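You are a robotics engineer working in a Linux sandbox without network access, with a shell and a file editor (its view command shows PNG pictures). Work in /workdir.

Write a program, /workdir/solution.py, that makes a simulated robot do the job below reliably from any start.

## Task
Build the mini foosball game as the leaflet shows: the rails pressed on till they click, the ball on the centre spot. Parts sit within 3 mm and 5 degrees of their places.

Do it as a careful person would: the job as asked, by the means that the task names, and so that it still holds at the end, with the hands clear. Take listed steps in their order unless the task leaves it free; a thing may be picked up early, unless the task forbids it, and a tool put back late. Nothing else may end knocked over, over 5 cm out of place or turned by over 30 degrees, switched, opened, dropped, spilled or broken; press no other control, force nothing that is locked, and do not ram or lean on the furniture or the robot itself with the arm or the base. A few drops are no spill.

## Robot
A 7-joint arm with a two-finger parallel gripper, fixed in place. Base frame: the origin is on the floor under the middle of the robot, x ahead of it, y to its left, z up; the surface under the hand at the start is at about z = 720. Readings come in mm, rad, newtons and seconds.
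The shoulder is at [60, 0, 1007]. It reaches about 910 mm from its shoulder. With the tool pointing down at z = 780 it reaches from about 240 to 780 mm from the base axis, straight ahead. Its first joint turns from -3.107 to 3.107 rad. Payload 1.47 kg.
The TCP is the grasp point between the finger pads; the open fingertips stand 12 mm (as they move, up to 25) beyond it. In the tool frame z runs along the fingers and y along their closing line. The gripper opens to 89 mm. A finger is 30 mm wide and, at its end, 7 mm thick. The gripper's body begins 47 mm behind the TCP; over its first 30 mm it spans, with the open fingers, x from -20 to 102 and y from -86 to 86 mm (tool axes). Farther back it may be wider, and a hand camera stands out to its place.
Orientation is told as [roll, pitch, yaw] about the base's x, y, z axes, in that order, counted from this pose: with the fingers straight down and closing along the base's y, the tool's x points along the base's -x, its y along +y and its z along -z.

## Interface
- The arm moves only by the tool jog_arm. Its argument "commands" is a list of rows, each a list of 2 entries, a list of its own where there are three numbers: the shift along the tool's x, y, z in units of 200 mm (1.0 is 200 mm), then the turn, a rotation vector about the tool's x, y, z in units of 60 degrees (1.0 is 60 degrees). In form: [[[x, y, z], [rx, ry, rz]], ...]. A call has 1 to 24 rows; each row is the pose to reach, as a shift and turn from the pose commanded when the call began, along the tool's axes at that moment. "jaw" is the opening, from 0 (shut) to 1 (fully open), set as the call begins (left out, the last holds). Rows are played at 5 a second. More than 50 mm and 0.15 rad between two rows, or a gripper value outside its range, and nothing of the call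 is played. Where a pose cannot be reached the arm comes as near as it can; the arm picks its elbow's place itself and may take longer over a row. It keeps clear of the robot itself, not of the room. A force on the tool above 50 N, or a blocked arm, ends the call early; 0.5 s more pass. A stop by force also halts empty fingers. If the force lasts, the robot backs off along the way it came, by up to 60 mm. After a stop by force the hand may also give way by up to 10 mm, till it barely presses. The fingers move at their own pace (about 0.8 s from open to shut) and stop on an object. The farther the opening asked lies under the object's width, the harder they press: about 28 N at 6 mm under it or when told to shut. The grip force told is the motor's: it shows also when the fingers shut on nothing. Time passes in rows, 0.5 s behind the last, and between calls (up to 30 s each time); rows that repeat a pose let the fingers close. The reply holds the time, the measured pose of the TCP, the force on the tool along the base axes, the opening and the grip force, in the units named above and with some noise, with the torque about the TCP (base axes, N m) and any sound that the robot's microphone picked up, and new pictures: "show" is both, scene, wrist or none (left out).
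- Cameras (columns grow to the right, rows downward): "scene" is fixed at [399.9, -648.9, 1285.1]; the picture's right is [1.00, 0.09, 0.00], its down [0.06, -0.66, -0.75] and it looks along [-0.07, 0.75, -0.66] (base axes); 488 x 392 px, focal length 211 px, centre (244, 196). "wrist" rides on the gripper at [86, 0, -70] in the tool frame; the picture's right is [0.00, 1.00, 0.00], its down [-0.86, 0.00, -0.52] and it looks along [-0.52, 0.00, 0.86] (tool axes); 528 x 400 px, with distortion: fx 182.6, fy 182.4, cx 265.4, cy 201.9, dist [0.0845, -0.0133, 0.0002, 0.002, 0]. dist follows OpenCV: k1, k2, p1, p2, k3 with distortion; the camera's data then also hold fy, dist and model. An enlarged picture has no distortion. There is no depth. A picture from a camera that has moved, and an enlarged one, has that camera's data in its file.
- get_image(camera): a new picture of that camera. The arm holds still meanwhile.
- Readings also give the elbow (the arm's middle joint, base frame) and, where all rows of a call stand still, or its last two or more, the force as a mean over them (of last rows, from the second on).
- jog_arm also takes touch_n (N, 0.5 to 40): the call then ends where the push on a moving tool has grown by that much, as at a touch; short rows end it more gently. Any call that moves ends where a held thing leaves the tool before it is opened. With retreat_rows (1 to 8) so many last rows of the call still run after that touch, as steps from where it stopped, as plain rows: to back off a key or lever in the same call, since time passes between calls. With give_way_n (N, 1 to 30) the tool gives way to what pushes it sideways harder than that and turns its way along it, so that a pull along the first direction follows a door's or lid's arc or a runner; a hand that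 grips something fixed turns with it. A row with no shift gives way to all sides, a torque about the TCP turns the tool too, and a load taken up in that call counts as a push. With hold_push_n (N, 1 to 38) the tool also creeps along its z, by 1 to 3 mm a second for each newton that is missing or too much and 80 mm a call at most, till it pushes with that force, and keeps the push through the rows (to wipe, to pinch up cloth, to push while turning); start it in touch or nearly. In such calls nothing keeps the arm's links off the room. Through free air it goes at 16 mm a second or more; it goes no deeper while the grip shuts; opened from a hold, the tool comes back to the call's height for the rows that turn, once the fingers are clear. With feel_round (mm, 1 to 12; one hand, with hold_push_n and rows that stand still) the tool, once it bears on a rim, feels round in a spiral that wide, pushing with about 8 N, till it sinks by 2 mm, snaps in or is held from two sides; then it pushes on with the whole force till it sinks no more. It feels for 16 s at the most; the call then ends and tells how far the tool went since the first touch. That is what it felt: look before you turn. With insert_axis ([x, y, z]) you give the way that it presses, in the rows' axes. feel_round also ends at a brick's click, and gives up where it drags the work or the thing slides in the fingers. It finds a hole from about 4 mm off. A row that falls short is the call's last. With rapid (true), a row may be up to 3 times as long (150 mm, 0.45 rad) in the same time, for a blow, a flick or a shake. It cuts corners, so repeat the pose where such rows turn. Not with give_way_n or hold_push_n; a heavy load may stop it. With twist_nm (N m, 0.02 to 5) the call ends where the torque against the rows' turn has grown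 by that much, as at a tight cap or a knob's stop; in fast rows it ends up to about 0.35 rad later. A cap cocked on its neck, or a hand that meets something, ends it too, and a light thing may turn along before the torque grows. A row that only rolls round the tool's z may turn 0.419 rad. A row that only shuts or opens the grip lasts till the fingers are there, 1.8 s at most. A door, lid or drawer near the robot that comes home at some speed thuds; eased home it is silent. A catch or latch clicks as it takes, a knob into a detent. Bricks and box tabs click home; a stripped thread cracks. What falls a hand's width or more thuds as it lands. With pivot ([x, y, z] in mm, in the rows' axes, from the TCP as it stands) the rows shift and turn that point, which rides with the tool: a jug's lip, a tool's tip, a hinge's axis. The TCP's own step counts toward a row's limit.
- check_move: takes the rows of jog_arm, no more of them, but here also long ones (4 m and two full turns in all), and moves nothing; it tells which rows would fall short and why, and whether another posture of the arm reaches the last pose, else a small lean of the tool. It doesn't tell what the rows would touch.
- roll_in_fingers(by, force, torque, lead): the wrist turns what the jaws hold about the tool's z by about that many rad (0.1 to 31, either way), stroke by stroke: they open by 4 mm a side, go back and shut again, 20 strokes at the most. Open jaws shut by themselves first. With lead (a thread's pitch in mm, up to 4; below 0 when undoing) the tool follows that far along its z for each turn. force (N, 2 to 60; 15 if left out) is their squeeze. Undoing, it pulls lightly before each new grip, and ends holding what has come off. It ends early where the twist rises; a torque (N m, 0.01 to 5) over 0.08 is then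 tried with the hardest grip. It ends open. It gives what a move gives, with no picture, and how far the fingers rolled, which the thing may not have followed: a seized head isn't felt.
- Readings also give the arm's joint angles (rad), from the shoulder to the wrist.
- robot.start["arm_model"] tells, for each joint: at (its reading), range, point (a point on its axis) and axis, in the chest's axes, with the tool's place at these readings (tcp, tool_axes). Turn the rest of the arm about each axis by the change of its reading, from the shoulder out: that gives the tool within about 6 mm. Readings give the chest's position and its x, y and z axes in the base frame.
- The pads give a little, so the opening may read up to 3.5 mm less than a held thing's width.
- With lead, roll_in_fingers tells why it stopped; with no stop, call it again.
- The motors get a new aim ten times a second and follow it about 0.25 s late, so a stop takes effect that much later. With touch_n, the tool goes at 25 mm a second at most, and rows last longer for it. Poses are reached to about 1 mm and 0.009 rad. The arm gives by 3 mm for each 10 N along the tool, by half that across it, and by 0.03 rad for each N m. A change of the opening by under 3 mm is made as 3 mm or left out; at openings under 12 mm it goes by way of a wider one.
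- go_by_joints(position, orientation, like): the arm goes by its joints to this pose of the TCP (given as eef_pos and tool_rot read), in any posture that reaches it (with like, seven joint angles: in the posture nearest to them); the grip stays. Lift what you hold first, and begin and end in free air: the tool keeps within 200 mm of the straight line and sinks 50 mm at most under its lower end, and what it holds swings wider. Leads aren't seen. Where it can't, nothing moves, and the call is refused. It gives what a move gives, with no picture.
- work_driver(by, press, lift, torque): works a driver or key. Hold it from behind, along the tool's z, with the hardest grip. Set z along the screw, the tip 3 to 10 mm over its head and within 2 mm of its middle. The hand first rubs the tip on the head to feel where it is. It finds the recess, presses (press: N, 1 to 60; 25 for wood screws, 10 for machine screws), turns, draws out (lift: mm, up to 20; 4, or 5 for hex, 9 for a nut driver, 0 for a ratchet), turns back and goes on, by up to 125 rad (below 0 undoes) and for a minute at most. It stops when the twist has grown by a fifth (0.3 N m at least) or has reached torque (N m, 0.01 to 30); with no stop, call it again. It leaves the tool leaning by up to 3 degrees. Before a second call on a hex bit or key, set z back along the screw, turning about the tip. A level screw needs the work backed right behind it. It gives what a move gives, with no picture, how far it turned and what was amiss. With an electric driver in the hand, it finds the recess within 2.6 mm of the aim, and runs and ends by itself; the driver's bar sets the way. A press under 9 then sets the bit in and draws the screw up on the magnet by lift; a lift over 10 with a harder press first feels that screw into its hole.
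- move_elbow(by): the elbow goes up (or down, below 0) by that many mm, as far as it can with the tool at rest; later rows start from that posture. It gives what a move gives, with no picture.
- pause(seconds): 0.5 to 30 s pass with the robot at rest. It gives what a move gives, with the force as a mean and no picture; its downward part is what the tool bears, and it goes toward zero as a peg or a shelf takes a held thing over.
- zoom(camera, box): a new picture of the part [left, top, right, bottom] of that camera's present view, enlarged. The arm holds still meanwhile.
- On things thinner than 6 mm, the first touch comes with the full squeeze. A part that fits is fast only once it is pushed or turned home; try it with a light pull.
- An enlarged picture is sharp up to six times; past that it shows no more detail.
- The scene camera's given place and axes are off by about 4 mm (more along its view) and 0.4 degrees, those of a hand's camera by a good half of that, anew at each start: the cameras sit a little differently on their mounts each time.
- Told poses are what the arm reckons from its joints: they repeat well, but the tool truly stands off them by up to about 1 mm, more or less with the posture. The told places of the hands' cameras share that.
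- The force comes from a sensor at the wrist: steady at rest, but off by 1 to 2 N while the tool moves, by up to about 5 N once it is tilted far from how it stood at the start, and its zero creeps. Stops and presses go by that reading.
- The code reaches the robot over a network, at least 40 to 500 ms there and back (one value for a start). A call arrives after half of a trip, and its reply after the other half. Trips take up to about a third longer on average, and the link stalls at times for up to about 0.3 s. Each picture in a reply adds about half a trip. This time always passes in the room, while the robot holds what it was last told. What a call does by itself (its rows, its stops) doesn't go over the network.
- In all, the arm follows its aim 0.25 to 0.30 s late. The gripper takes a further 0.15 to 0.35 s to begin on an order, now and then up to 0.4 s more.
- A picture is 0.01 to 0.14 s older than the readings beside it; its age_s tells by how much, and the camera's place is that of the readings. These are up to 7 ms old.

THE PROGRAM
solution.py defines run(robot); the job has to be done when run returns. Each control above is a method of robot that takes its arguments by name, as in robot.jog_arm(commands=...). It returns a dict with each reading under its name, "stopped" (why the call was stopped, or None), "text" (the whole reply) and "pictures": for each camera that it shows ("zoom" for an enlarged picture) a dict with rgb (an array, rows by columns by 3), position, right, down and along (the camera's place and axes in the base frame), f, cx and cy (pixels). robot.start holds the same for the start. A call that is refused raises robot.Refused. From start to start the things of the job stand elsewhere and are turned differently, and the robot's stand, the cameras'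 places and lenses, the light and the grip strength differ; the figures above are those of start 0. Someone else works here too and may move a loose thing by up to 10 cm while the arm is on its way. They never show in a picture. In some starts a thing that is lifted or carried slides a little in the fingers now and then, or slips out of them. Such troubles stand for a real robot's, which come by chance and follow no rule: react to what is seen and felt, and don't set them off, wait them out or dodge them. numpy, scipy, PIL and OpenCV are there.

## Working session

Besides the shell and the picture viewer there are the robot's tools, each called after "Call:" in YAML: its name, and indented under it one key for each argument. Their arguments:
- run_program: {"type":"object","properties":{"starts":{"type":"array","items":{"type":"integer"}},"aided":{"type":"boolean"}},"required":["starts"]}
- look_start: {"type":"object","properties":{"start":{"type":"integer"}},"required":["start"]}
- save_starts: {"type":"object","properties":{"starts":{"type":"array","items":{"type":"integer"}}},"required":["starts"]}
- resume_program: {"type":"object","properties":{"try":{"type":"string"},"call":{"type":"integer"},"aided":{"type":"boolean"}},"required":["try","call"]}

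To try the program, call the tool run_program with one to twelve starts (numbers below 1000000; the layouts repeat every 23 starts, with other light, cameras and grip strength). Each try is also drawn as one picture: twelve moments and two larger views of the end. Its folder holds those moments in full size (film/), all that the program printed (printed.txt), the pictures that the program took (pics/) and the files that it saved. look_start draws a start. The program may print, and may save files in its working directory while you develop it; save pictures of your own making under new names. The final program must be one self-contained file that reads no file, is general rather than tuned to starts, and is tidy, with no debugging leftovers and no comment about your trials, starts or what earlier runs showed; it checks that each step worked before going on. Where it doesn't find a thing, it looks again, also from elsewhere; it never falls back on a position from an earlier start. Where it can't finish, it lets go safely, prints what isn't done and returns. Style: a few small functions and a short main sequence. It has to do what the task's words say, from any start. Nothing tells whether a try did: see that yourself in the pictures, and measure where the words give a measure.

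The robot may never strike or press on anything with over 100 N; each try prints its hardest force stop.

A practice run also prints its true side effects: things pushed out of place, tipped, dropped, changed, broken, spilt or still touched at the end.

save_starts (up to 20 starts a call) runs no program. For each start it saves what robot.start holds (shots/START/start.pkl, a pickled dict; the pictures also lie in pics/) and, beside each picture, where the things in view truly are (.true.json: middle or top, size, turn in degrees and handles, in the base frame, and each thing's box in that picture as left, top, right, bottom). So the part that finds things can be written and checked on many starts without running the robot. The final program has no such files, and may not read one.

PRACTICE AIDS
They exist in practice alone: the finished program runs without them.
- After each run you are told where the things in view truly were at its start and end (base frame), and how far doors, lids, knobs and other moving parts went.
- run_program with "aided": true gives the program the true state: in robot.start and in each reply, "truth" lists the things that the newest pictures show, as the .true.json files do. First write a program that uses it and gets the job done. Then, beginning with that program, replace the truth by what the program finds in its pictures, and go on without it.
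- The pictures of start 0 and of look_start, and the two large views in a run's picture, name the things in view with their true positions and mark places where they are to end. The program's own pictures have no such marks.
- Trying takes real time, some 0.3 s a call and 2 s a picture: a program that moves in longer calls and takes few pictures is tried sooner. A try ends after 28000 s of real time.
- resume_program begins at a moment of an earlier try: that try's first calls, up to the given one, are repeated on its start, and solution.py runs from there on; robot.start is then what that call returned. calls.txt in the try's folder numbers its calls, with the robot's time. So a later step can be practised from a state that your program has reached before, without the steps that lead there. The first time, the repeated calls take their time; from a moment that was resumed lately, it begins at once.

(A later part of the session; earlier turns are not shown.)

View /workdir/tmp/o.png

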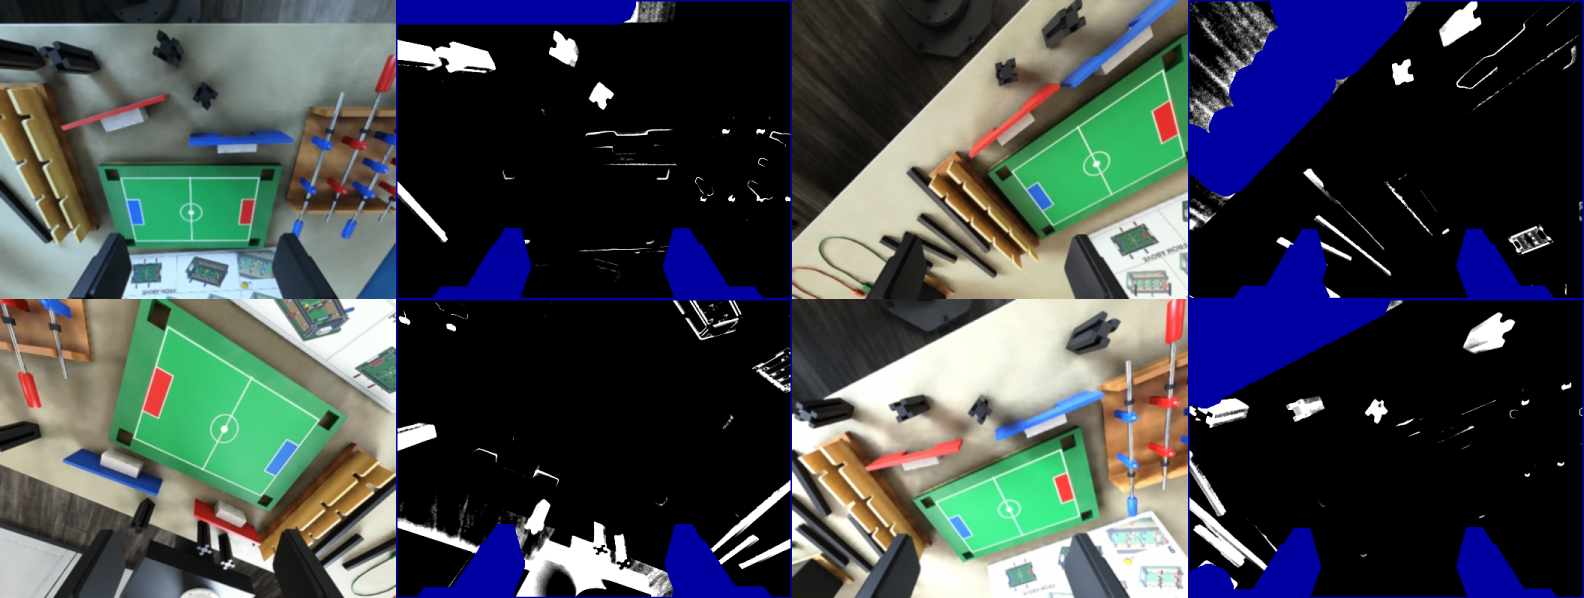

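```bash
cd /workdir && cat build.sh && wc -l src/* dbg/*
```

```text
#!/bin/bash
cd /workdir; cat src/[0-9]*.py "$@" > solution.py; python3 -m py_compile solution.py
  106 src/10_head.py
  233 src/20_shapes.py
  147 src/30_arm.py
  128 src/40_see.py
   84 src/45_fit.py
  134 src/50_find.py
  156 src/60_world.py
  238 src/70_hand.py
   92 src/90_run.py
   24 dbg/collect.py
   35 dbg/drop.py
   67 dbg/log.py
   22 dbg/noise.py
    1 dbg/odds.py
   15 dbg/rodlook.py
   17 dbg/z.py
 1499 total
```

```bash
cd /workdir && cat src/10_head.py src/20_shapes.py src/30_arm.py
```

```text
"""Builds the mini foosball game. Lengths are in mm, poses are 4x4 matrices.

The hand camera is calibrated on the board. Parts are found by their colours in several views,
and measured, on the table and in the fingers, by fitting their edges to enlarged pictures.
"""
import re
from collections import namedtuple
from contextlib import suppress
from itertools import product

import cv2
import numpy as np
from numpy.linalg import inv, norm
from scipy.optimize import least_squares
from scipy.spatial.transform import Rotation

PI = np.pi
TABLE = 720.0
UP = np.array([0.0, 0.0, 1.0])


class Trouble(Exception):
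    """A step did not work."""


# ---------------------------------------------------------------- geometry

def frame(at=(0, 0, 0), turn=(0, 0, 0)):
    pose = np.eye(4)
    pose[:3, :3] = Rotation.from_rotvec(turn).as_matrix()
    pose[:3, 3] = at
    return pose


def turned(yaw, at=(0, 0, 0)):
    return frame(at, (0, 0, yaw))


def raised(pose, by):
    return frame((0, 0, by)) @ pose


def put(pose, points):
    return np.asarray(points, float) @ pose[:3, :3].T + pose[:3, 3]


def twist(start, end):
    """Shift and rotation vector from one pose to another, along the axes of the first."""
    step = inv(start) @ end
    return np.r_[step[:3, 3], Rotation.from_matrix(step[:3, :3]).as_rotvec()]


def gap(one, other):
    return norm(one[:3, 3] - other[:3, 3])


def unit(vectors):
    return vectors / (norm(vectors, axis=-1, keepdims=True) + 1e-9)


def heading(vector):
    return np.arctan2(vector[1], vector[0])


def level(pose):
    """The upright axes at a pose."""
    return turned(heading(pose[:3, 0]), pose[:3, 3])


def wrapped(angle):
    return (angle + PI) % (2 * PI) - PI


def spaced(low, high, step):
    """The middles of equal pieces, each at most a step long."""
    count = max(1, int(np.ceil((high - low) / step)))
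    return low + (np.arange(count) + 0.5) * (high - low) / count


def lattice(*axes):
    return np.stack(np.meshgrid(*axes, indexing="ij"), -1).reshape(-1, len(axes))


def box(x, y, z):
    """A box as its two corners. A single number stands for that much to both sides."""
    return np.array([sorted(side) if np.ndim(side) else (-side, side) for side in (x, y, z)], float).T


def vertices(boxes):
    return np.where(lattice(*[(0, 1)] * 3), boxes[:, 1:], boxes[:, :1])


def distance(points, boxes):
    """From each point to the nearest box; negative inside."""
    beyond = np.maximum(boxes[:, 0] - points[:, None], points[:, None] - boxes[:, 1])
    return (norm(np.maximum(beyond, 0), axis=2) + np.minimum(beyond.max(2), 0)).min(1)


def hidden(eye, points, boxes, grow):
    """Which points lie behind a box, seen from the eye."""
    rays = (points - eye + 1e-9)[:, None]
    one, other = (boxes[:, 0] - grow - eye) / rays, (boxes[:, 1] + grow - eye) / rays
    enter, leave = np.minimum(one, other).max(2), np.maximum(one, other).min(2)
    return ((enter < leave) & (enter < 1) & (leave > 0)).any(1)


# ---------------------------------------------------------------- the parts

def segment(start, end):
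    """Rows of (point, direction) along a line."""
    start, end = np.array(start, float), np.array(end, float)
    length = norm(end - start)
    shares = spaced(0, 1, 0.4 / length ** 0.45)[:, None]
    return np.c_[start + shares * (end - start), np.tile((end - start) / length, (len(shares), 1))]


def circle(centre, radius, axis, count=24):
    one = unit(np.cross(axis, (0.3, 0.5, 0.1)))
    angles = spaced(0, 2 * PI, 2 * PI / count)[:, None]
    spokes = np.cos(angles) * one + np.sin(angles) * np.cross(axis, one)
    return np.c_[centre + radius * spokes, np.cross(axis, spokes)]


def prism(rim, axis, half):
    """The edges of a flat outline drawn out along an axis."""
    loops = [np.insert(np.array(rim, float), axis, end, 1) for end in (-half, half)]
    sides = [ends for loop in loops for ends in zip(loop, np.roll(loop, 1, 0))]
    return np.vstack([segment(*ends) for ends in (*zip(*loops), *sides)])


def creases(boxes):
    """The edges of a union of boxes, without the seams between flush faces."""
    found = []
    for solid, axis, (i, j) in product(boxes, range(3), product((0, 1), repeat=2)):
        across = np.roll(np.eye(3), -axis, 0)[1:]
        corner = solid[i] * across[0] + solid[j] * across[1]
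        rows = segment(*(corner + np.eye(3)[axis] * solid[end] for end in (0, 1)))
        filled = sum(distance(rows[:, :3] + 0.2 * np.dot(signs, across), boxes) < 0
                     for signs in product((-1, 1), repeat=2))
        found.append(rows[filled % 2 == 1])
    return np.vstack(found)


def lathe(profile, axis=0):
    """Points on a turned body, from pairs of (place along the axis, radius)."""
    return np.vstack([circle(np.eye(3)[axis] * at, radius, np.eye(3)[axis], 20)[:, :3] for at, radius in profile])


def rounded(solid, radius):
    """Points on a box with rounded edges."""
    ways = unit(lattice(*[(0, 1)] * 3)[1:])
    return np.vstack([np.where(signs, solid[1] + radius * (ways - 1), solid[0] - radius * (ways - 1))
                      for signs in product((0, 1), repeat=3)])


Hold = namedtuple("Hold", "tip width turn flips", defaults=[(0, 0, 0), (0, PI)])
Hold.__doc__ = """Where the fingertips take a part, its width there, and the ways round for the hand.
In the turned axes the fingers close along y and come from z."""
SIDES = [(PI / 2, 0, 0), (-PI / 2, 0, 0)]


class Shape:
    """A kind of part. Its x runs along it and its z is up in the game.

    solids: (colour, box) pairs; edges: those of the solids if none are given;
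    turns: in how many turns about z it is the same; alike: turns about its middle that look much the same;
    rests: the ways it is laid out, as (height over the table, pitch); least: the rating from which it counts as found;
    holds: for building it in; entry: how high over its place it meets its guides; tight: it goes between two posts;
    spares and stages: further holds for when it has fallen, and where it is then set down, as (place, yaw, roll).
    """

    def __init__(self, name, solids, edges=None, turns=1, alike=(), middle=0, rests=((0, 0),), least=0.15,
                 holds=(), entry=68, tight=False, spares=(), stages=()):
        self.name, self.least, self.entry, self.tight = name, least, entry, tight
        self.holds, self.spares, self.middle = holds, spares, frame(middle * UP)
        self.stages = [turned(yaw, at) @ frame(turn=(roll, 0, 0)) @ inv(self.middle) for at, yaw, roll in stages]
        self.rests = [frame((0, 0, TABLE + height), (0, pitch, 0)) for height, pitch in rests]
        self.alike = [frame(middle * UP, turn) @ frame(-middle * UP) for turn in ((0, 0, 0), *alike)]
        self.twins = [turned(2 * PI * k / turns) for k in range(turns)]
        self.solids, self.boxes = solids, np.array([solid for _, solid in solids])
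        self.edges = creases(self.boxes) if edges is None else edges
        self.size = norm(self.edges[:, :3], axis=1).max()
        self.corners = lattice(*np.c_[self.edges[:, :3].min(0), self.edges[:, :3].max(0)])
        self.filling = np.vstack([lattice(*(spaced(*side, 9) for side in solid.T)) for solid in self.boxes])
        self.points, self.probes = np.vstack([self.edges[:, :3], self.filling]), self.make_probes()

    def make_probes(self):
        """Rows of (point, weight) for each colour: just inside it, and just beside it."""
        random, probes = np.random.default_rng(0), {}
        ways = np.tile(np.vstack([np.eye(3)[:2], -np.eye(3)[:2]] * 3 + [UP, -UP]), (3, 1))
        for colour in sorted({colour for colour, _ in self.solids if colour}):
            own = np.array([solid for name, solid in self.solids if name == colour])
            sizes, rows = np.prod(own[:, 1] - own[:, 0], axis=1), []
            for way, (low, high) in zip(ways, own[random.choice(len(own), len(ways), p=sizes / sizes.sum())]):
                ray = low + random.uniform(0.25, 0.75, 3) * (high - low) + np.arange(-3, 400)[:, None] * way
                gaps = distance(ray, own)
                out = np.argmax(gaps > 8)
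                rows += [(*ray[np.flatnonzero(gaps[:out] < 0)[-1] - 2], 1), (*ray[out], -1)]
            probes[colour] = np.array(rows) / (1, 1, 1, len(ways))
        return probes

    def play(self, shift):
        """How far the part may be off in all six ways, if its middle is off by the shift."""
        extent = np.ptp(self.corners, axis=0)
        return np.r_[[shift] * 3, np.minimum(0.25, 1.5 * shift / np.maximum(np.roll(extent, 1), np.roll(extent, 2)))]

    def outline(self, eye):
        return self.edges[~hidden(eye, self.edges[:, :3], self.boxes, -0.1)]


class Rounded(Shape):
    """A part without sharp edges, made of (colour, points on a convex body) pairs."""

    def __init__(self, name, bodies, **features):
        self.bodies = [points for _, points in bodies]
        margins = [min(np.sort(np.ptp(points, axis=0))[:2] * (0.3, 0.15)) for points in self.bodies]
        cores = [(colour, np.array([points.min(0) + margin, points.max(0) - margin]))
                 for (colour, points), margin in zip(bodies, margins)]
        super().__init__(name, cores, **features)

    def outline(self, eye):
        rows = []
        for points in self.bodies:
            ahead = unit(points.mean(0) - eye)
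            one = unit(np.cross(ahead, (0.3, 0.5, 0.1)))
            rays = (points - eye) @ np.c_[one, np.cross(ahead, one), ahead]
            loop = points[cv2.convexHull(np.float32(rays[:, :2] / rays[:, 2:]), returnPoints=False).ravel()]
            rows += [segment(*ends) for ends in zip(loop, np.roll(loop, 1, 0))]
        rows = np.vstack(rows)
        return rows[~hidden(eye, rows[:, :3], self.boxes, 0)]


def make_board():
    lines = [((-130, y), (130, y)) for y in (-80.7, 80.7)] + [((x, -78), (x, 78)) for x in (-132, 132)]
    for side in (-1, 1):
        lines += [((0, side * 26), (0, side * 78)), ((side * 105.1, -30), (side * 105.1, 30))]
        lines += [((side * 107, y), (side * 130, y)) for y in (-32.5, 32.5)]
    marks = [circle((0, 0, 0.6), radius, UP, 36) for radius in (21.4, 23.6, 6.3)]
    for (start, end), side in product(lines, (-1.1, 1.1)):
        aside = side * unit(np.cross(UP, (*np.subtract(end, start), 0))) + 0.6 * UP
        marks.append(segment(aside + (*start, 0), aside + (*end, 0)))
    solids = [(None, box(172, 105, (-24, -16))), ("green", box(134.7, 105, (-16, 0)))]
    for side in (-1, 1):
        solids += [("green", box((side * 159.3, side * 172), 105, (-16, 0))),
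                   ("green", box((side * 134.7, side * 159.3), 74.7, (-16, 0)))]
        solids += [("green", box((side * 134.7, side * 159.3), (y * 99.3, y * 105), (-16, 0))) for y in (-1, 1)]
    edges = np.vstack([creases(np.array([solid for _, solid in solids])), *marks])
    solids += [(colour, box((side * 107, side * 130), 31, (-1, 0))) for side, colour in ((-1, "red"), (1, "blue"))]
    return Shape("board", solids, edges, rests=[(24, 0)])


def make_post():
    solids = [box(12, 12, (0, 16)), box(6, 6, (16, 84))]
    for x, y in product((-1, 1), repeat=2):
        solids += [box((x * gap, x * 12), (y * gap, y * 12), z) for gap, z in ((3.3, (16, 80)), (5.3, (80, 84)))]
    edges = creases(np.array(solids))
    yaws = (PI / 8, PI / 4, -PI / 8)
    return Shape("corner post", [("black", solid) for solid in solids], edges[abs(edges[:, 2] - 81.9) > 2], turns=4,
                 alike=[*np.outer(yaws, UP), *(turned(yaw / 2)[:3, 0] * PI for yaw in (0, *yaws))], middle=42,
                 least=0.18, holds=[Hold((0, 0, 52), 24)], entry=16, spares=[Hold((-10, 0, 56), 24, (0, PI / 2, 0))],
                 stages=[((0, 0, 66), 0, 0), ((0, 0, 66), PI / 4, 0), ((0, 0, 36), 0, PI / 2)])


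def flat_holds(places, depth, middle, width):
    """Holds across the height of a part that lies on either side; the fingertips reach that far under its middle."""
    return [Hold((x, depth * np.sign(turn[0]), middle), width, turn) for x in places for turn in SIDES]


def make_side_wall():
    solids = [box(140.5, 3, (0, 40))]
    for gap, z in ((3.5, (40, 56)), (6, (56, 60))):
        ends = [-140.5, *(x + side * gap for x in NOTCHES for side in (-1, 1)), 140.5]
        solids += [box(x, 3, z) for x in zip(ends[::2], ends[1::2])]
    notch = ((-6, 60), (-3.5, 56), (-3.5, 40), (3.5, 40), (3.5, 56), (6, 60))
    rim = [(-140.5, 0), (-140.5, 60), *((at + x, z) for at in NOTCHES for x, z in notch), (140.5, 60), (140.5, 0)]
    return Shape("side wall", [("wood", solid) for solid in solids], prism(rim, 1, 3), turns=2, alike=[(PI, 0, 0)],
                 middle=30, rests=[(4, 0)], least=0.11, tight=True,
                 holds=[Hold((x, 0, 34), 6, flips=[PI]) for x in (10, 80, -60)],
                 spares=flat_holds((0, 60, -60), 1.5, 30, 60), stages=ON_POSTS)


def make_goal_wall(colour):
    solids = [box(80.5, 3, (31, 60)), box((-80.5, -30), 3, (0, 31)), box((30, 80.5), 3, (0, 31))]
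    net = [box(33, (3, 24), (31, 34)), box(33, (21, 24), (0, 31))]
    net += [box((side * 30, side * 33), (3, 21), (0, 31)) for side in (-1, 1)]
    return Shape(f"{colour} goal wall", [(colour, solid) for solid in solids] + [(None, solid) for solid in net],
                 alike=PI * np.eye(3), middle=30, holds=[Hold((0, 0, 38), 6)], tight=True,
                 spares=flat_holds((-52, 52), 1.5, 30, 60), stages=ON_POSTS)


def make_rod(colour, players):
    player = [rounded(box(7, 5, (-14, 7.7)), 2.2), rounded(box(6, 3, (-38, -14)), 1),
              lathe([(7.8, 3), (10.3, 4.6), (12.3, 4.6), (15.3, 2.5)], 2)]
    bodies = [(colour, points + (x, 0, 0)) for x in players for points in player]
    bodies += [(None, lathe([(side * 59, 6), (side * 65, 6)])) for side in (-1, 1)]
    bodies += [(None, lathe([(-114.6, 3), (115, 3)])), (colour, lathe([(115, 6), (117.7, 8), (155.6, 8), (158.3, 6)]))]
    places = np.clip(sorted(players, key=lambda x: abs(x - 20)), -42, 42)
    return Rounded(f"{colour} {len(players)}-player rod", bodies, alike=[(k * PI / 6, 0, 0) for k in range(1, 12)],
                   rests=[(49, 0), (38, 0), *product((47, 55), (-0.3, -0.15, 0.15, 0.3))], least=0.2,
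                   holds=[Hold((x, 0, -12), 10) for x in places], entry=22, spares=flat_holds(places, 1.5, -11.3, 53.3),
                   stages=product([(x, 0, 67) for x in NOTCHES], ACROSS, (0, *ACROSS)))


def make_rail(name, half):
    rim = [(3.3, 8.3), (3.3, 0), (6.3, 0), (7, 0.7), (7, 15.3), (6.3, 16)]
    solids = [box(half - 0.7, y, z) for y, z in ((6.3, (8.3, 16)), ((3.3, 7), (0.7, 15.3)), ((-7, -3.3), (0.7, 15.3)))]
    spares = [hold for x in (0, 45, -45)
              for hold in (*flat_holds([x], 4.5, 8, 16), Hold((x, 0, 13.5), 14, (PI, 0, 0)), Hold((x, 0, 2.5), 14))]
    return Shape(name, [("black", solid) for solid in solids],
                 prism(rim + [(-y, z) for y, z in rim[::-1]], 0, half - 0.35), turns=2,
                 alike=[(k * PI / 4, 0, 0) for k in range(1, 8)], middle=8, least=0.21,
                 holds=[Hold((half - 86, 0, 2.5), 14, flips=[PI])], entry=16, tight=True, spares=spares,
                 stages=product([(x, -200, 8) for x in (-15, 15)], [0], (0, PI / 2, PI)))


NOTCHES, ACROSS = (-105, -35, 35, 105), (-PI / 2, PI / 2)
ON_POSTS = list(product([(-147, 0, 95), (147, 0, 95)], ACROSS, ACROSS))
BOARD, POST, SIDE_WALL = make_board(), make_post(), make_side_wall()
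RED_WALL, BLUE_WALL = make_goal_wall("red"), make_goal_wall("blue")
RED_TWO, RED_THREE = make_rod("red", (-40, 40)), make_rod("red", (-48, 0, 48))
BLUE_TWO, BLUE_THREE = make_rod("blue", (-40, 40)), make_rod("blue", (-48, 0, 48))
LONG_RAIL, SHORT_RAIL = make_rail("long rail", 134), make_rail("short rail", 74)
SPHERE = lathe([(10 * np.cos(angle), 10 * np.sin(angle)) for angle in spaced(0, PI, 0.2)], 2)
BALL = Rounded("ball", [("yellow", SPHERE)], turns=12, rests=[(14, 0), (10, 0), (34, 0)], holds=[Hold((0, 0, -5), 20)],
               entry=8)
WALLS, RAILS = (SIDE_WALL, RED_WALL, BLUE_WALL), (LONG_RAIL, SHORT_RAIL)
RODS = (RED_THREE, BLUE_THREE, RED_TWO, BLUE_TWO)

STEPS = [(shape, turned(yaw, at)) for shape, yaw, at in [
    *((POST, 0, (x, y, -16)) for x, y in product((-147, 147), (-87, 87))),
    (SIDE_WALL, 0, (0, -87, 0)), (SIDE_WALL, 0, (0, 87, 0)),
    (RED_WALL, PI / 2, (-147, 0, 0)), (BLUE_WALL, -PI / 2, (147, 0, 0)),
    (RED_TWO, -PI / 2, (-105, 0, 43)), (RED_THREE, -PI / 2, (35, 0, 43)),
    (BLUE_THREE, PI / 2, (-35, 0, 43)), (BLUE_TWO, PI / 2, (105, 0, 43)),
    (LONG_RAIL, 0, (0, -87, 52)), (LONG_RAIL, 0, (0, 87, 52)),
    (SHORT_RAIL, PI / 2, (-147, 0, 52)), (SHORT_RAIL, PI / 2, (147, 0, 52)),
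    (BALL, 0, (0, 0, 10.3))]]


# ---------------------------------------------------------------- the arm

DOWN = np.diag([-1.0, 1.0, -1.0, 1.0])
FULL_OPENING = 89.0
SPIN_LIMIT = 2.7
CLEAR = 832.0
NO_LOAD = [(0, 0, 50)]


def fingertip(opening):
    """How far the fingertips stand beyond the TCP."""
    return np.sqrt(55 ** 2 - (opening / 2 - 9) ** 2) - 30


def hand_boxes(opening):
    """Wrist, camera, body, and then the fingers with their links, in the tool frame."""
    tip = fingertip(opening)
    boxes = [box(45, 45, (-290, -160)), box((30, 104), 17, (-125, -52)), box((-22, 31), 50, (-160, -45))]
    for side in (-1, 1):
        for wide, thick, back in ((15.5, 7, (0, 40)), (9, 13, (6, 40)), (15, 19, (36, 52)), (9, 32, (50, 62)),
                                  (9, 49, (60, 78))):
            boxes.append(box(wide, (side * opening / 2, side * (opening / 2 + thick)), tip - np.array(back)))
    return np.array(boxes)


class Arm:
    def __init__(self, robot):
        self.robot, self.clicks, self.turning_radius = robot, 0, 440
        self.note(robot.start)
        chest = np.array(robot.start["chest position"])
        self.shoulder = chest + robot.start["arm_model"]["point"][1]

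    def note(self, reply):
        self.reply, self.opening = reply, reply["gripper_width"]
        turn = Rotation.from_euler("xyz", reply["tool_rot"]).as_rotvec()
        self.pose = frame(reply["eef_pos"], turn) @ DOWN
        self.clicks += bool(re.search("heard:.*(snap|click)", reply["text"]))

    def call(self, control, **arguments):
        try:
            self.note(control(**arguments))
        except self.robot.Refused as refusal:
            raise Trouble(f"a move was refused ({refusal})") from refusal

    def spare_reach(self, pose):
        """How far the arm is from being stretched out, or from folding onto itself."""
        along = pose[:3, 2]
        flange = pose[:3, 3] - 247 * along - self.shoulder
        wrist = flange - 76 * unit(flange - along * (flange @ along))
        return min(649 - norm(wrist), norm(flange[:2]) - 185)

    def aloft(self, pose, load=NO_LOAD):
        """The nearest pose within reach in which the hand and its load (points in the tool frame) clear everything."""
        lowest = put(pose, np.vstack([*vertices(hand_boxes(self.opening)), load]))[:, 2].min()
        pose, outward = raised(pose, max(0, CLEAR - lowest)), unit((pose[:3, 3] - self.shoulder) * (1, 1, 0))
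        poses = (frame(shift * outward) @ pose for shift in sorted(range(-120, 120, 3), key=abs))
        return next((other for other in poses if self.spare_reach(other) > 3), pose)

    def polar(self, pose):
        """Bearing, radius and height about the shoulder, the last joint's turn, and the tool's lean."""
        x, y, z = pose[:3, 3] - self.shoulder
        bearing = np.arctan2(y, x)
        lean = unit(np.cross(-UP, pose[:3, 2])) * np.arccos(np.clip(-pose[2, 2], -1, 1))
        spin = wrapped(heading((frame(turn=-lean) @ pose)[:3, 0]) - bearing)
        return np.r_[bearing, np.hypot(x, y), z, spin, put(turned(-bearing), lean)]

    def from_polar(self, bearing, radius, height, spin, *lean):
        base = turned(bearing, self.shoulder)
        return base @ frame((radius, 0, height), lean or (0, 0, 0)) @ turned(spin + PI) @ DOWN

    def follow(self, poses, **options):
        """Passes through the poses; tells whether a touch that was asked for ended the move."""
        for first in range(0, len(poses), 24):
            steps = [twist(self.pose, pose) for pose in poses[first:first + 24]]
            rows = [[list(step[:3] / 200), list(step[3:] * 3 / PI)] for step in steps]
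            self.call(self.robot.jog_arm, commands=rows, **options)
            if self.reply["stopped"] and "left the tool" in self.reply["stopped"]:
                raise Trouble("it slipped out of the fingers")
            if self.reply["stopped"] and options.keys() - {"jaw"}:
                return True
            short = "out of reach" in self.reply["text"] and gap(self.pose, poses[:first + 24][-1]) > 5
            if self.reply["stopped"] or short:
                raise Trouble("the arm did not get there")
        return False

    def path(self, goal, step):
        way = twist(self.pose, goal)
        count = int(max(norm(way[:3]) / step, norm(way[3:]) / 0.1)) + 1
        return [self.pose @ frame(*(way * k / count).reshape(2, 3)) for k in range(1, count + 1)]

    def line(self, goal, step=25, **options):
        return self.follow(self.path(goal, step), **options)

    def reach(self, poses):
        """Goes through the poses with care; nothing may be in the way."""
        if self.follow(poses, touch_n=5) and gap(poses[-1], self.pose) > 3:
            raise Trouble("the hand met something")

    def settle(self, goal, held):
        """Brings a held part closely to the goal. The joints stick in small steps, so each try backs off first."""
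        axes = turned(self.polar(goal)[0], (goal @ held)[:3, 3])
        aside = axes @ frame((2, 3, 6), (0.012, 0.012, -0.012)) @ inv(axes) @ goal
        for _ in range(4):
            stopped = self.follow([aside] * 2 + [goal] * 3, touch_n=4)
            miss = twist(goal @ held, self.pose @ held)
            if stopped or (norm(miss[:2]) < 0.35 and norm(miss[3:]) < 0.005):
                return

    def swing(self, goal, load=NO_LOAD, **options):
        """Rises and goes round the shoulder to above the goal, drawing in while the last joint turns."""
        if gap(self.aloft(self.pose, load), self.pose) > 5:
            self.line(self.aloft(self.pose, load))
        start, end = self.polar(self.pose), self.polar(self.aloft(goal, load))
        way = end - start
        way[0] = wrapped(way[0])
        draw_in = np.clip(start[1] + way[1] / 2 - self.turning_radius, 0, 150) * min(1, abs(way[3]) / 1.2)
        length = np.hypot(way[0] * max(start[1], end[1]), norm(way[1:3])) + 2 * draw_in
        count = int(max(length / 28, (abs(way[0] + way[3]) + norm(way[4:])) / 0.085)) + 3
        shares = np.arange(1, count + 1) / count
        shares -= np.sin(2 * PI * shares) / (6 * PI)
        inward = np.eye(len(way))[1] * draw_in
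        poses = [self.from_polar(*(start + share * way - inward * np.sin(PI * share))) for share in (*shares, 1)]
        self.follow([self.aloft(pose, load) for pose in poses], **options)

    def travel(self, goal, **options):
        """Takes the empty hand up, across, and down to the goal."""
        if abs(self.reply["joint angles"][2]) > 0.6:
            self.straighten()
        self.swing(goal, **options)
        if gap(goal, self.pose) > 5:
            self.reach(self.path(goal, 25))

    def straighten(self):
        """Puts the elbow, which drifts aside as the arm moves, over the line from the shoulder to the hand."""
        self.line(self.aloft(raised(self.pose, max(0, self.shoulder[2] - 80 - self.pose[2, 3]))))
        bearing, radius, height, spin = self.polar(self.pose)[:4]
        spin = np.clip(spin, -SPIN_LIMIT, SPIN_LIMIT)
        goal = self.from_polar(bearing, np.clip(radius, 350, 550), max(height, -30), spin)
        angles = Rotation.from_matrix((goal @ DOWN)[:3, :3]).as_euler("xyz")
        with suppress(Trouble):
            self.call(self.robot.go_by_joints, position=list(goal[:3, 3]), orientation=list(angles),
                      like=[bearing, 0, 0, 2, 0, 1.2, -spin])

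    def jaws(self, opening):
        self.follow([self.pose] * 3, jaw=opening / FULL_OPENING)
```

```bash
cd /workdir && cat src/40_see.py src/45_fit.py
```

```text
# ---------------------------------------------------------------- pictures

HUES = {"red": (3, 12, 0.45), "yellow": (50, 14, 0.55), "green": (125, 30, 0.28), "blue": (222, 25, 0.35)}


def ramp(values, middle, width):
    return np.clip(0.5 + (values - middle) / width, 0, 1)


def coloured(rgb, colour, table):
    """How much each pixel has the colour. Wood and black are told by how they differ from the table and its shadows."""
    hue, saturation, value = cv2.split(cv2.cvtColor(rgb, cv2.COLOR_RGB2HSV))
    red, green, blue = cv2.split(np.log((rgb + 8) / (table + 8)))
    if colour == "wood":
        share = ramp(green - blue - 0.6 * (red - green) + 0.4 * np.maximum(green - 0.15, 0), 0.13, 0.1)
        share *= ramp(red - green, -0.16, 0.06) * ramp(2 * green - blue - red, -0.03, 0.08) * ramp(value, 45, 30)
        glaring = ramp(rgb[..., 1], 229, 12) * ramp(rgb[..., 1] - rgb[..., 2], 18, 10) * ramp(red - green, -0.14, 0.06)
        return np.maximum(share, glaring)
    if colour == "black":
        bright, bluish = np.maximum(np.maximum(red, green), blue), blue - (red + green) / 2
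        grey = ramp(-value * saturation, -0.3 * value - 16, 14)
        return ramp(bluish - 0.2 * bright, 0.2, 0.1) * ramp(-bright, 0.2, 0.2) * grey
    middle, width, least = HUES[colour]
    near = ramp(-abs((hue - middle + 180) % 360 - 180), -width, 6)
    return near * ramp(saturation, least, 0.15) * ramp(value, 45, 30)


def broad(mask, radius):
    """The parts of a mask into which a disc of that radius fits."""
    core = cv2.distanceTransform(np.uint8(mask), cv2.DIST_L2, 3) > radius
    return cv2.distanceTransform(np.uint8(~core), cv2.DIST_L2, 3) < radius


def camera_pose(picture):
    axes = np.c_[picture["right"], picture["down"], picture["along"]]
    return frame(picture["position"], Rotation.from_matrix(axes).as_rotvec())


class View:
    """A picture without distortion, its camera's pose, the hand that stands in the way, and the table's colour."""

    def __init__(self, picture, pose, hand, opening, table):
        self.rgb = cv2.GaussianBlur(picture["rgb"].astype(np.float32), (0, 0), 0.7)
        self.focal, self.centre = picture["f"], np.array([picture["cx"], picture["cy"]]) - 0.5
        self.pose, self.hand, self.opening, self.table = pose, hand, opening, table

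    def colour(self, name, others):
        """For each pixel: how much it has this colour, and whether it is free of fingers, other parts and dark floor."""
        share = coloured(self.rgb, name, self.table)
        free = np.ones_like(share)
        if name == "black":
            free[broad(share > 0.3, 30 * self.focal / (self.pose[2, 3] - TABLE - 50))] = 0
        for boxes, pose in [(hand_boxes(self.opening)[3:], self.hand), *others]:
            for corners in put(pose, vertices(boxes)):
                if boxes is not BOARD.boxes and self.local(corners)[:, 2].min() > 10:
                    cv2.fillConvexPoly(free, cv2.convexHull(self.pixels(corners).astype(np.int32)), 0)
        free = cv2.erode(free, np.ones((5, 5)), borderValue=0)
        return np.dstack([share * free, free])

    def local(self, points):
        return put(inv(self.pose), points)

    def pixels(self, points):
        local = self.local(points)
        return self.centre + self.focal * local[..., :2] / np.maximum(local[..., 2:], 1e-3)

    def sees(self, points, others=()):
        at, eye = self.pixels(points), self.pose[:3, 3]
        seen = ((at > 3) & (at < np.array(self.rgb.shape[1::-1]) - 4)).all(1)
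        for boxes, pose in [(hand_boxes(self.opening)[2:], self.hand), *others]:
            seen[seen] = ~hidden(put(inv(pose), eye), put(inv(pose), points[seen]), boxes, 1.0)
        return seen

    def sample(self, image, points):
        at = self.pixels(points).astype(np.float32)
        return cv2.remap(image, at, None, cv2.INTER_LINEAR, borderMode=cv2.BORDER_REPLICATE)


def table_colour(views, bench):
    points = put(bench, lattice(spaced(-400, 400, 8), spaced(-230, 100, 8), [0]))
    colours = np.vstack([view.sample(view.rgb, points[None])[0, view.sees(points)] for view in views])
    pale = colours[colours.min(1) > 0.55 * colours.max(1)]
    return np.median(pale[pale.max(1) > np.percentile(pale.max(1), 30)], 0)


class Camera:
    """The hand camera; self.mount is its pose in the tool frame."""

    def __init__(self, arm):
        self.arm, self.lens = arm, arm.robot.start["pictures"]["wrist"]
        self.size = np.array(self.lens["rgb"].shape[1::-1], float)
        self.mount, self.table = inv(arm.pose) @ camera_pose(self.lens), np.full(3, 170, np.float32)

    def zoom(self, low, high):
        half = self.size * np.clip(((high - low) / self.size).max() / 2, 0.085, 0.5)
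        middle = np.clip((low + high) / 2, half, self.size - half)
        region = [int(value) for value in (*(middle - half), *(middle + half))]
        picture = self.arm.robot.zoom(camera="wrist", box=region)["pictures"]["zoom"]
        return View(picture, self.arm.pose @ self.mount, self.arm.pose, self.arm.opening, self.table)

    def look(self):
        """A picture of all that lies ahead of the fingers."""
        return self.zoom(self.size * (0.125, 0), self.size * (0.875, 0.75))

    def study(self, shape, pose, rows=120):
        """Enlarged pictures of a part, strip by strip."""
        local = put(inv(self.arm.pose @ self.mount) @ pose, shape.edges[:, :3])
        rays = local[:, :2] / np.maximum(local[:, 2:], 1)
        squared = np.minimum((rays ** 2).sum(1, keepdims=True), 2)
        bend = 1 + self.lens["dist"][0] * squared + self.lens["dist"][1] * squared ** 2
        at = np.clip((self.lens["cx"], self.lens["cy"]) + self.lens["f"] * rays * bend, 0, self.size * (1, 0.82))
        (left, top), (right, bottom) = at.min(0) - 18, at.max(0) + 18
        cuts = np.linspace(max(top, 0), bottom, int((bottom - max(top, 0)) / max(rows, 0.75 * (right - left))) + 2)
        return [self.zoom(np.array([left, a - 5]), np.array([right, b + 5])) for a, b in zip(cuts, cuts[1:])]

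    def scene(self):
        picture = self.arm.robot.get_image(camera="scene")["pictures"]["scene"]
        return View(picture, camera_pose(picture), self.arm.pose, self.arm.opening, self.table)

    def stance(self, target, spin, away, lean=0.0, slope=0.3):
        """A tool pose that has the target in the free view, seen at that slope; it leans where the target is far."""
        offset = (self.mount[0, 3] - slope * away, 0, self.mount[2, 3] + away)
        bearing = heading(target - self.arm.shoulder)
        poses = [turned(bearing, target) @ frame(turn=(0, -lean - more, 0)) @ turned(spin + PI) @ DOWN
                 @ frame(np.negative(offset)) for more in (0, 0.15, -0.15, 0.3, -0.3, 0.45, 0.6, 0.75)]
        return self.arm.aloft(max(poses, key=lambda pose: min(self.arm.spare_reach(pose), 15)))


# ---------------------------------------------------------------- measuring by edges

def edges_near(view, shape, pose, reach, others):
    """The outline's points in view, the way across them, and the picture's edges along that way."""
    eye = view.pose[:3, 3]
    rows = shape.outline(put(inv(pose), eye))
    points, along = put(pose, rows[:, :3]), rows[:, 3:] @ pose[:3, :3].T
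    across = np.cross(along, unit(points - eye))
    keep = (norm(across, axis=1) > 0.3) & view.sees(points, others)
    if keep.sum() < 8:
        return None
    points, along, across = points[keep], along[keep], unit(across[keep])
    pixel = np.median(view.local(points)[:, 2]) / view.focal
    count = int(reach / (0.7 * pixel)) + 6
    offsets = np.arange(-count, count + 1) * 0.7 * pixel
    lines = points[:, None] + offsets[:, None] * across[:, None]
    profile = sum(view.sample(view.rgb, lines + k * pixel * along[:, None]) for k in (-1.5, 0, 1.5)) / 3
    slope = norm(np.sqrt(profile[:, 2:] + 20) - np.sqrt(profile[:, :-2] + 20), axis=2)
    before, here, after = slope[:, :-2], slope[:, 1:-1], slope[:, 2:]
    peaks = np.where((here > before) & (here >= after), here, 0)
    where = offsets[2:-2] + 0.35 * pixel * (before - after) / np.minimum(before - 2 * here + after, -1e-6)
    best = np.argsort(-peaks, axis=1)[:, :8]
    strength = np.take_along_axis(peaks, best, 1) ** 2
    return (points, across, np.take_along_axis(where, best, 1), strength / (strength + 0.4),
            np.full(len(points), pixel))


class Matching:
    """Outline points and the edges near them. A step of the pose moves the points by lever @ step."""

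    def __init__(self, lever, where, weights, pixel):
        self.lever, self.where, self.weights, self.pixel = lever, where, weights, pixel

    def match(self, steps, slack):
        """After each step: the edge that suits each point best, and how well."""
        blur = np.maximum(slack * norm(self.lever, axis=1), 0.7 * self.pixel + 0.1)[:, None]
        match = self.weights * np.exp(-0.5 * ((self.where - (steps @ self.lever.T)[..., None]) / blur) ** 2)
        return self.where[np.arange(len(blur)), match.argmax(-1)], match.max(-1)

    def best(self, steps, slack, count=1):
        score = self.match(steps, slack)[1].mean(1) - 0.003 * (steps ** 2).sum(1)
        return steps[np.argsort(-score)[:count]]

    def refine(self, steps, slacks, moved=0):
        for slack in slacks:
            edge, match = self.match(steps, slack)
            trust = self.lever.T * (match / (self.pixel + 0.2) ** 2)[:, None] * min(1, 100 / len(self.pixel))
            pull = trust @ edge[..., None] - np.reshape(moved, (-1, 1))
            steps = np.linalg.solve(trust @ self.lever + np.eye(6), pull)[..., 0]
        return steps

    def search(self):
        """The step, within the whole spread, that lays most of the outline on edges."""
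        some = slice(None, None, len(self.lever) // 250 + 1)
        rough = Matching(self.lever[some], self.where[some], self.weights[some], self.pixel[some])
        steps = rough.best(np.random.default_rng(0).uniform(-1, 1, (1500, 6)), 0.08, 40)
        steps = rough.refine(np.vstack([steps, np.zeros((1, 6))]), (0.1, 0.06, 0.06, 0.03, 0.03, 0, 0))
        step = self.best(steps, 0)
        for axis in np.eye(6)[self.lever.any(0)]:
            step = self.best(np.vstack([step, step + (np.linspace(-1, 1, 61)[:, None] - step) * axis]), 0.02)
        return step


def fit(shape, pose, views, spread, axes=None, others=()):
    """Moves the pose onto the edges in the views; returns it and the share of its outline that is seen.

    spread: how far off the pose may be, along and about the given axes (by default its own).
    """
    axes, spread = (pose if axes is None else axes), np.array(spread, float)
    start, moved = pose, np.zeros(6)
    reach = spread[:3].max() + spread[3:].max() * shape.size
    for share in (1, 0.2, 0.05):
        found = [edges_near(view, shape, pose, reach * share + 0.5, others) for view in views]
        if not any(found):
            return start, 0.0
        points, across, *edges = map(np.concatenate, zip(*filter(None, found)))
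        across = across @ axes[:3, :3]
        matching = Matching(np.c_[across, np.cross(put(inv(axes), points), across)] * spread, *edges)
        step = matching.refine(matching.search() if share == 1 else np.zeros((1, 6)), (0.02, 0, 0, 0), moved)
        moved = moved + step[0]
        pose = axes @ frame(*(moved * spread).reshape(2, 3)) @ inv(axes) @ start
    return pose, matching.match(step, 0)[1].mean()
```

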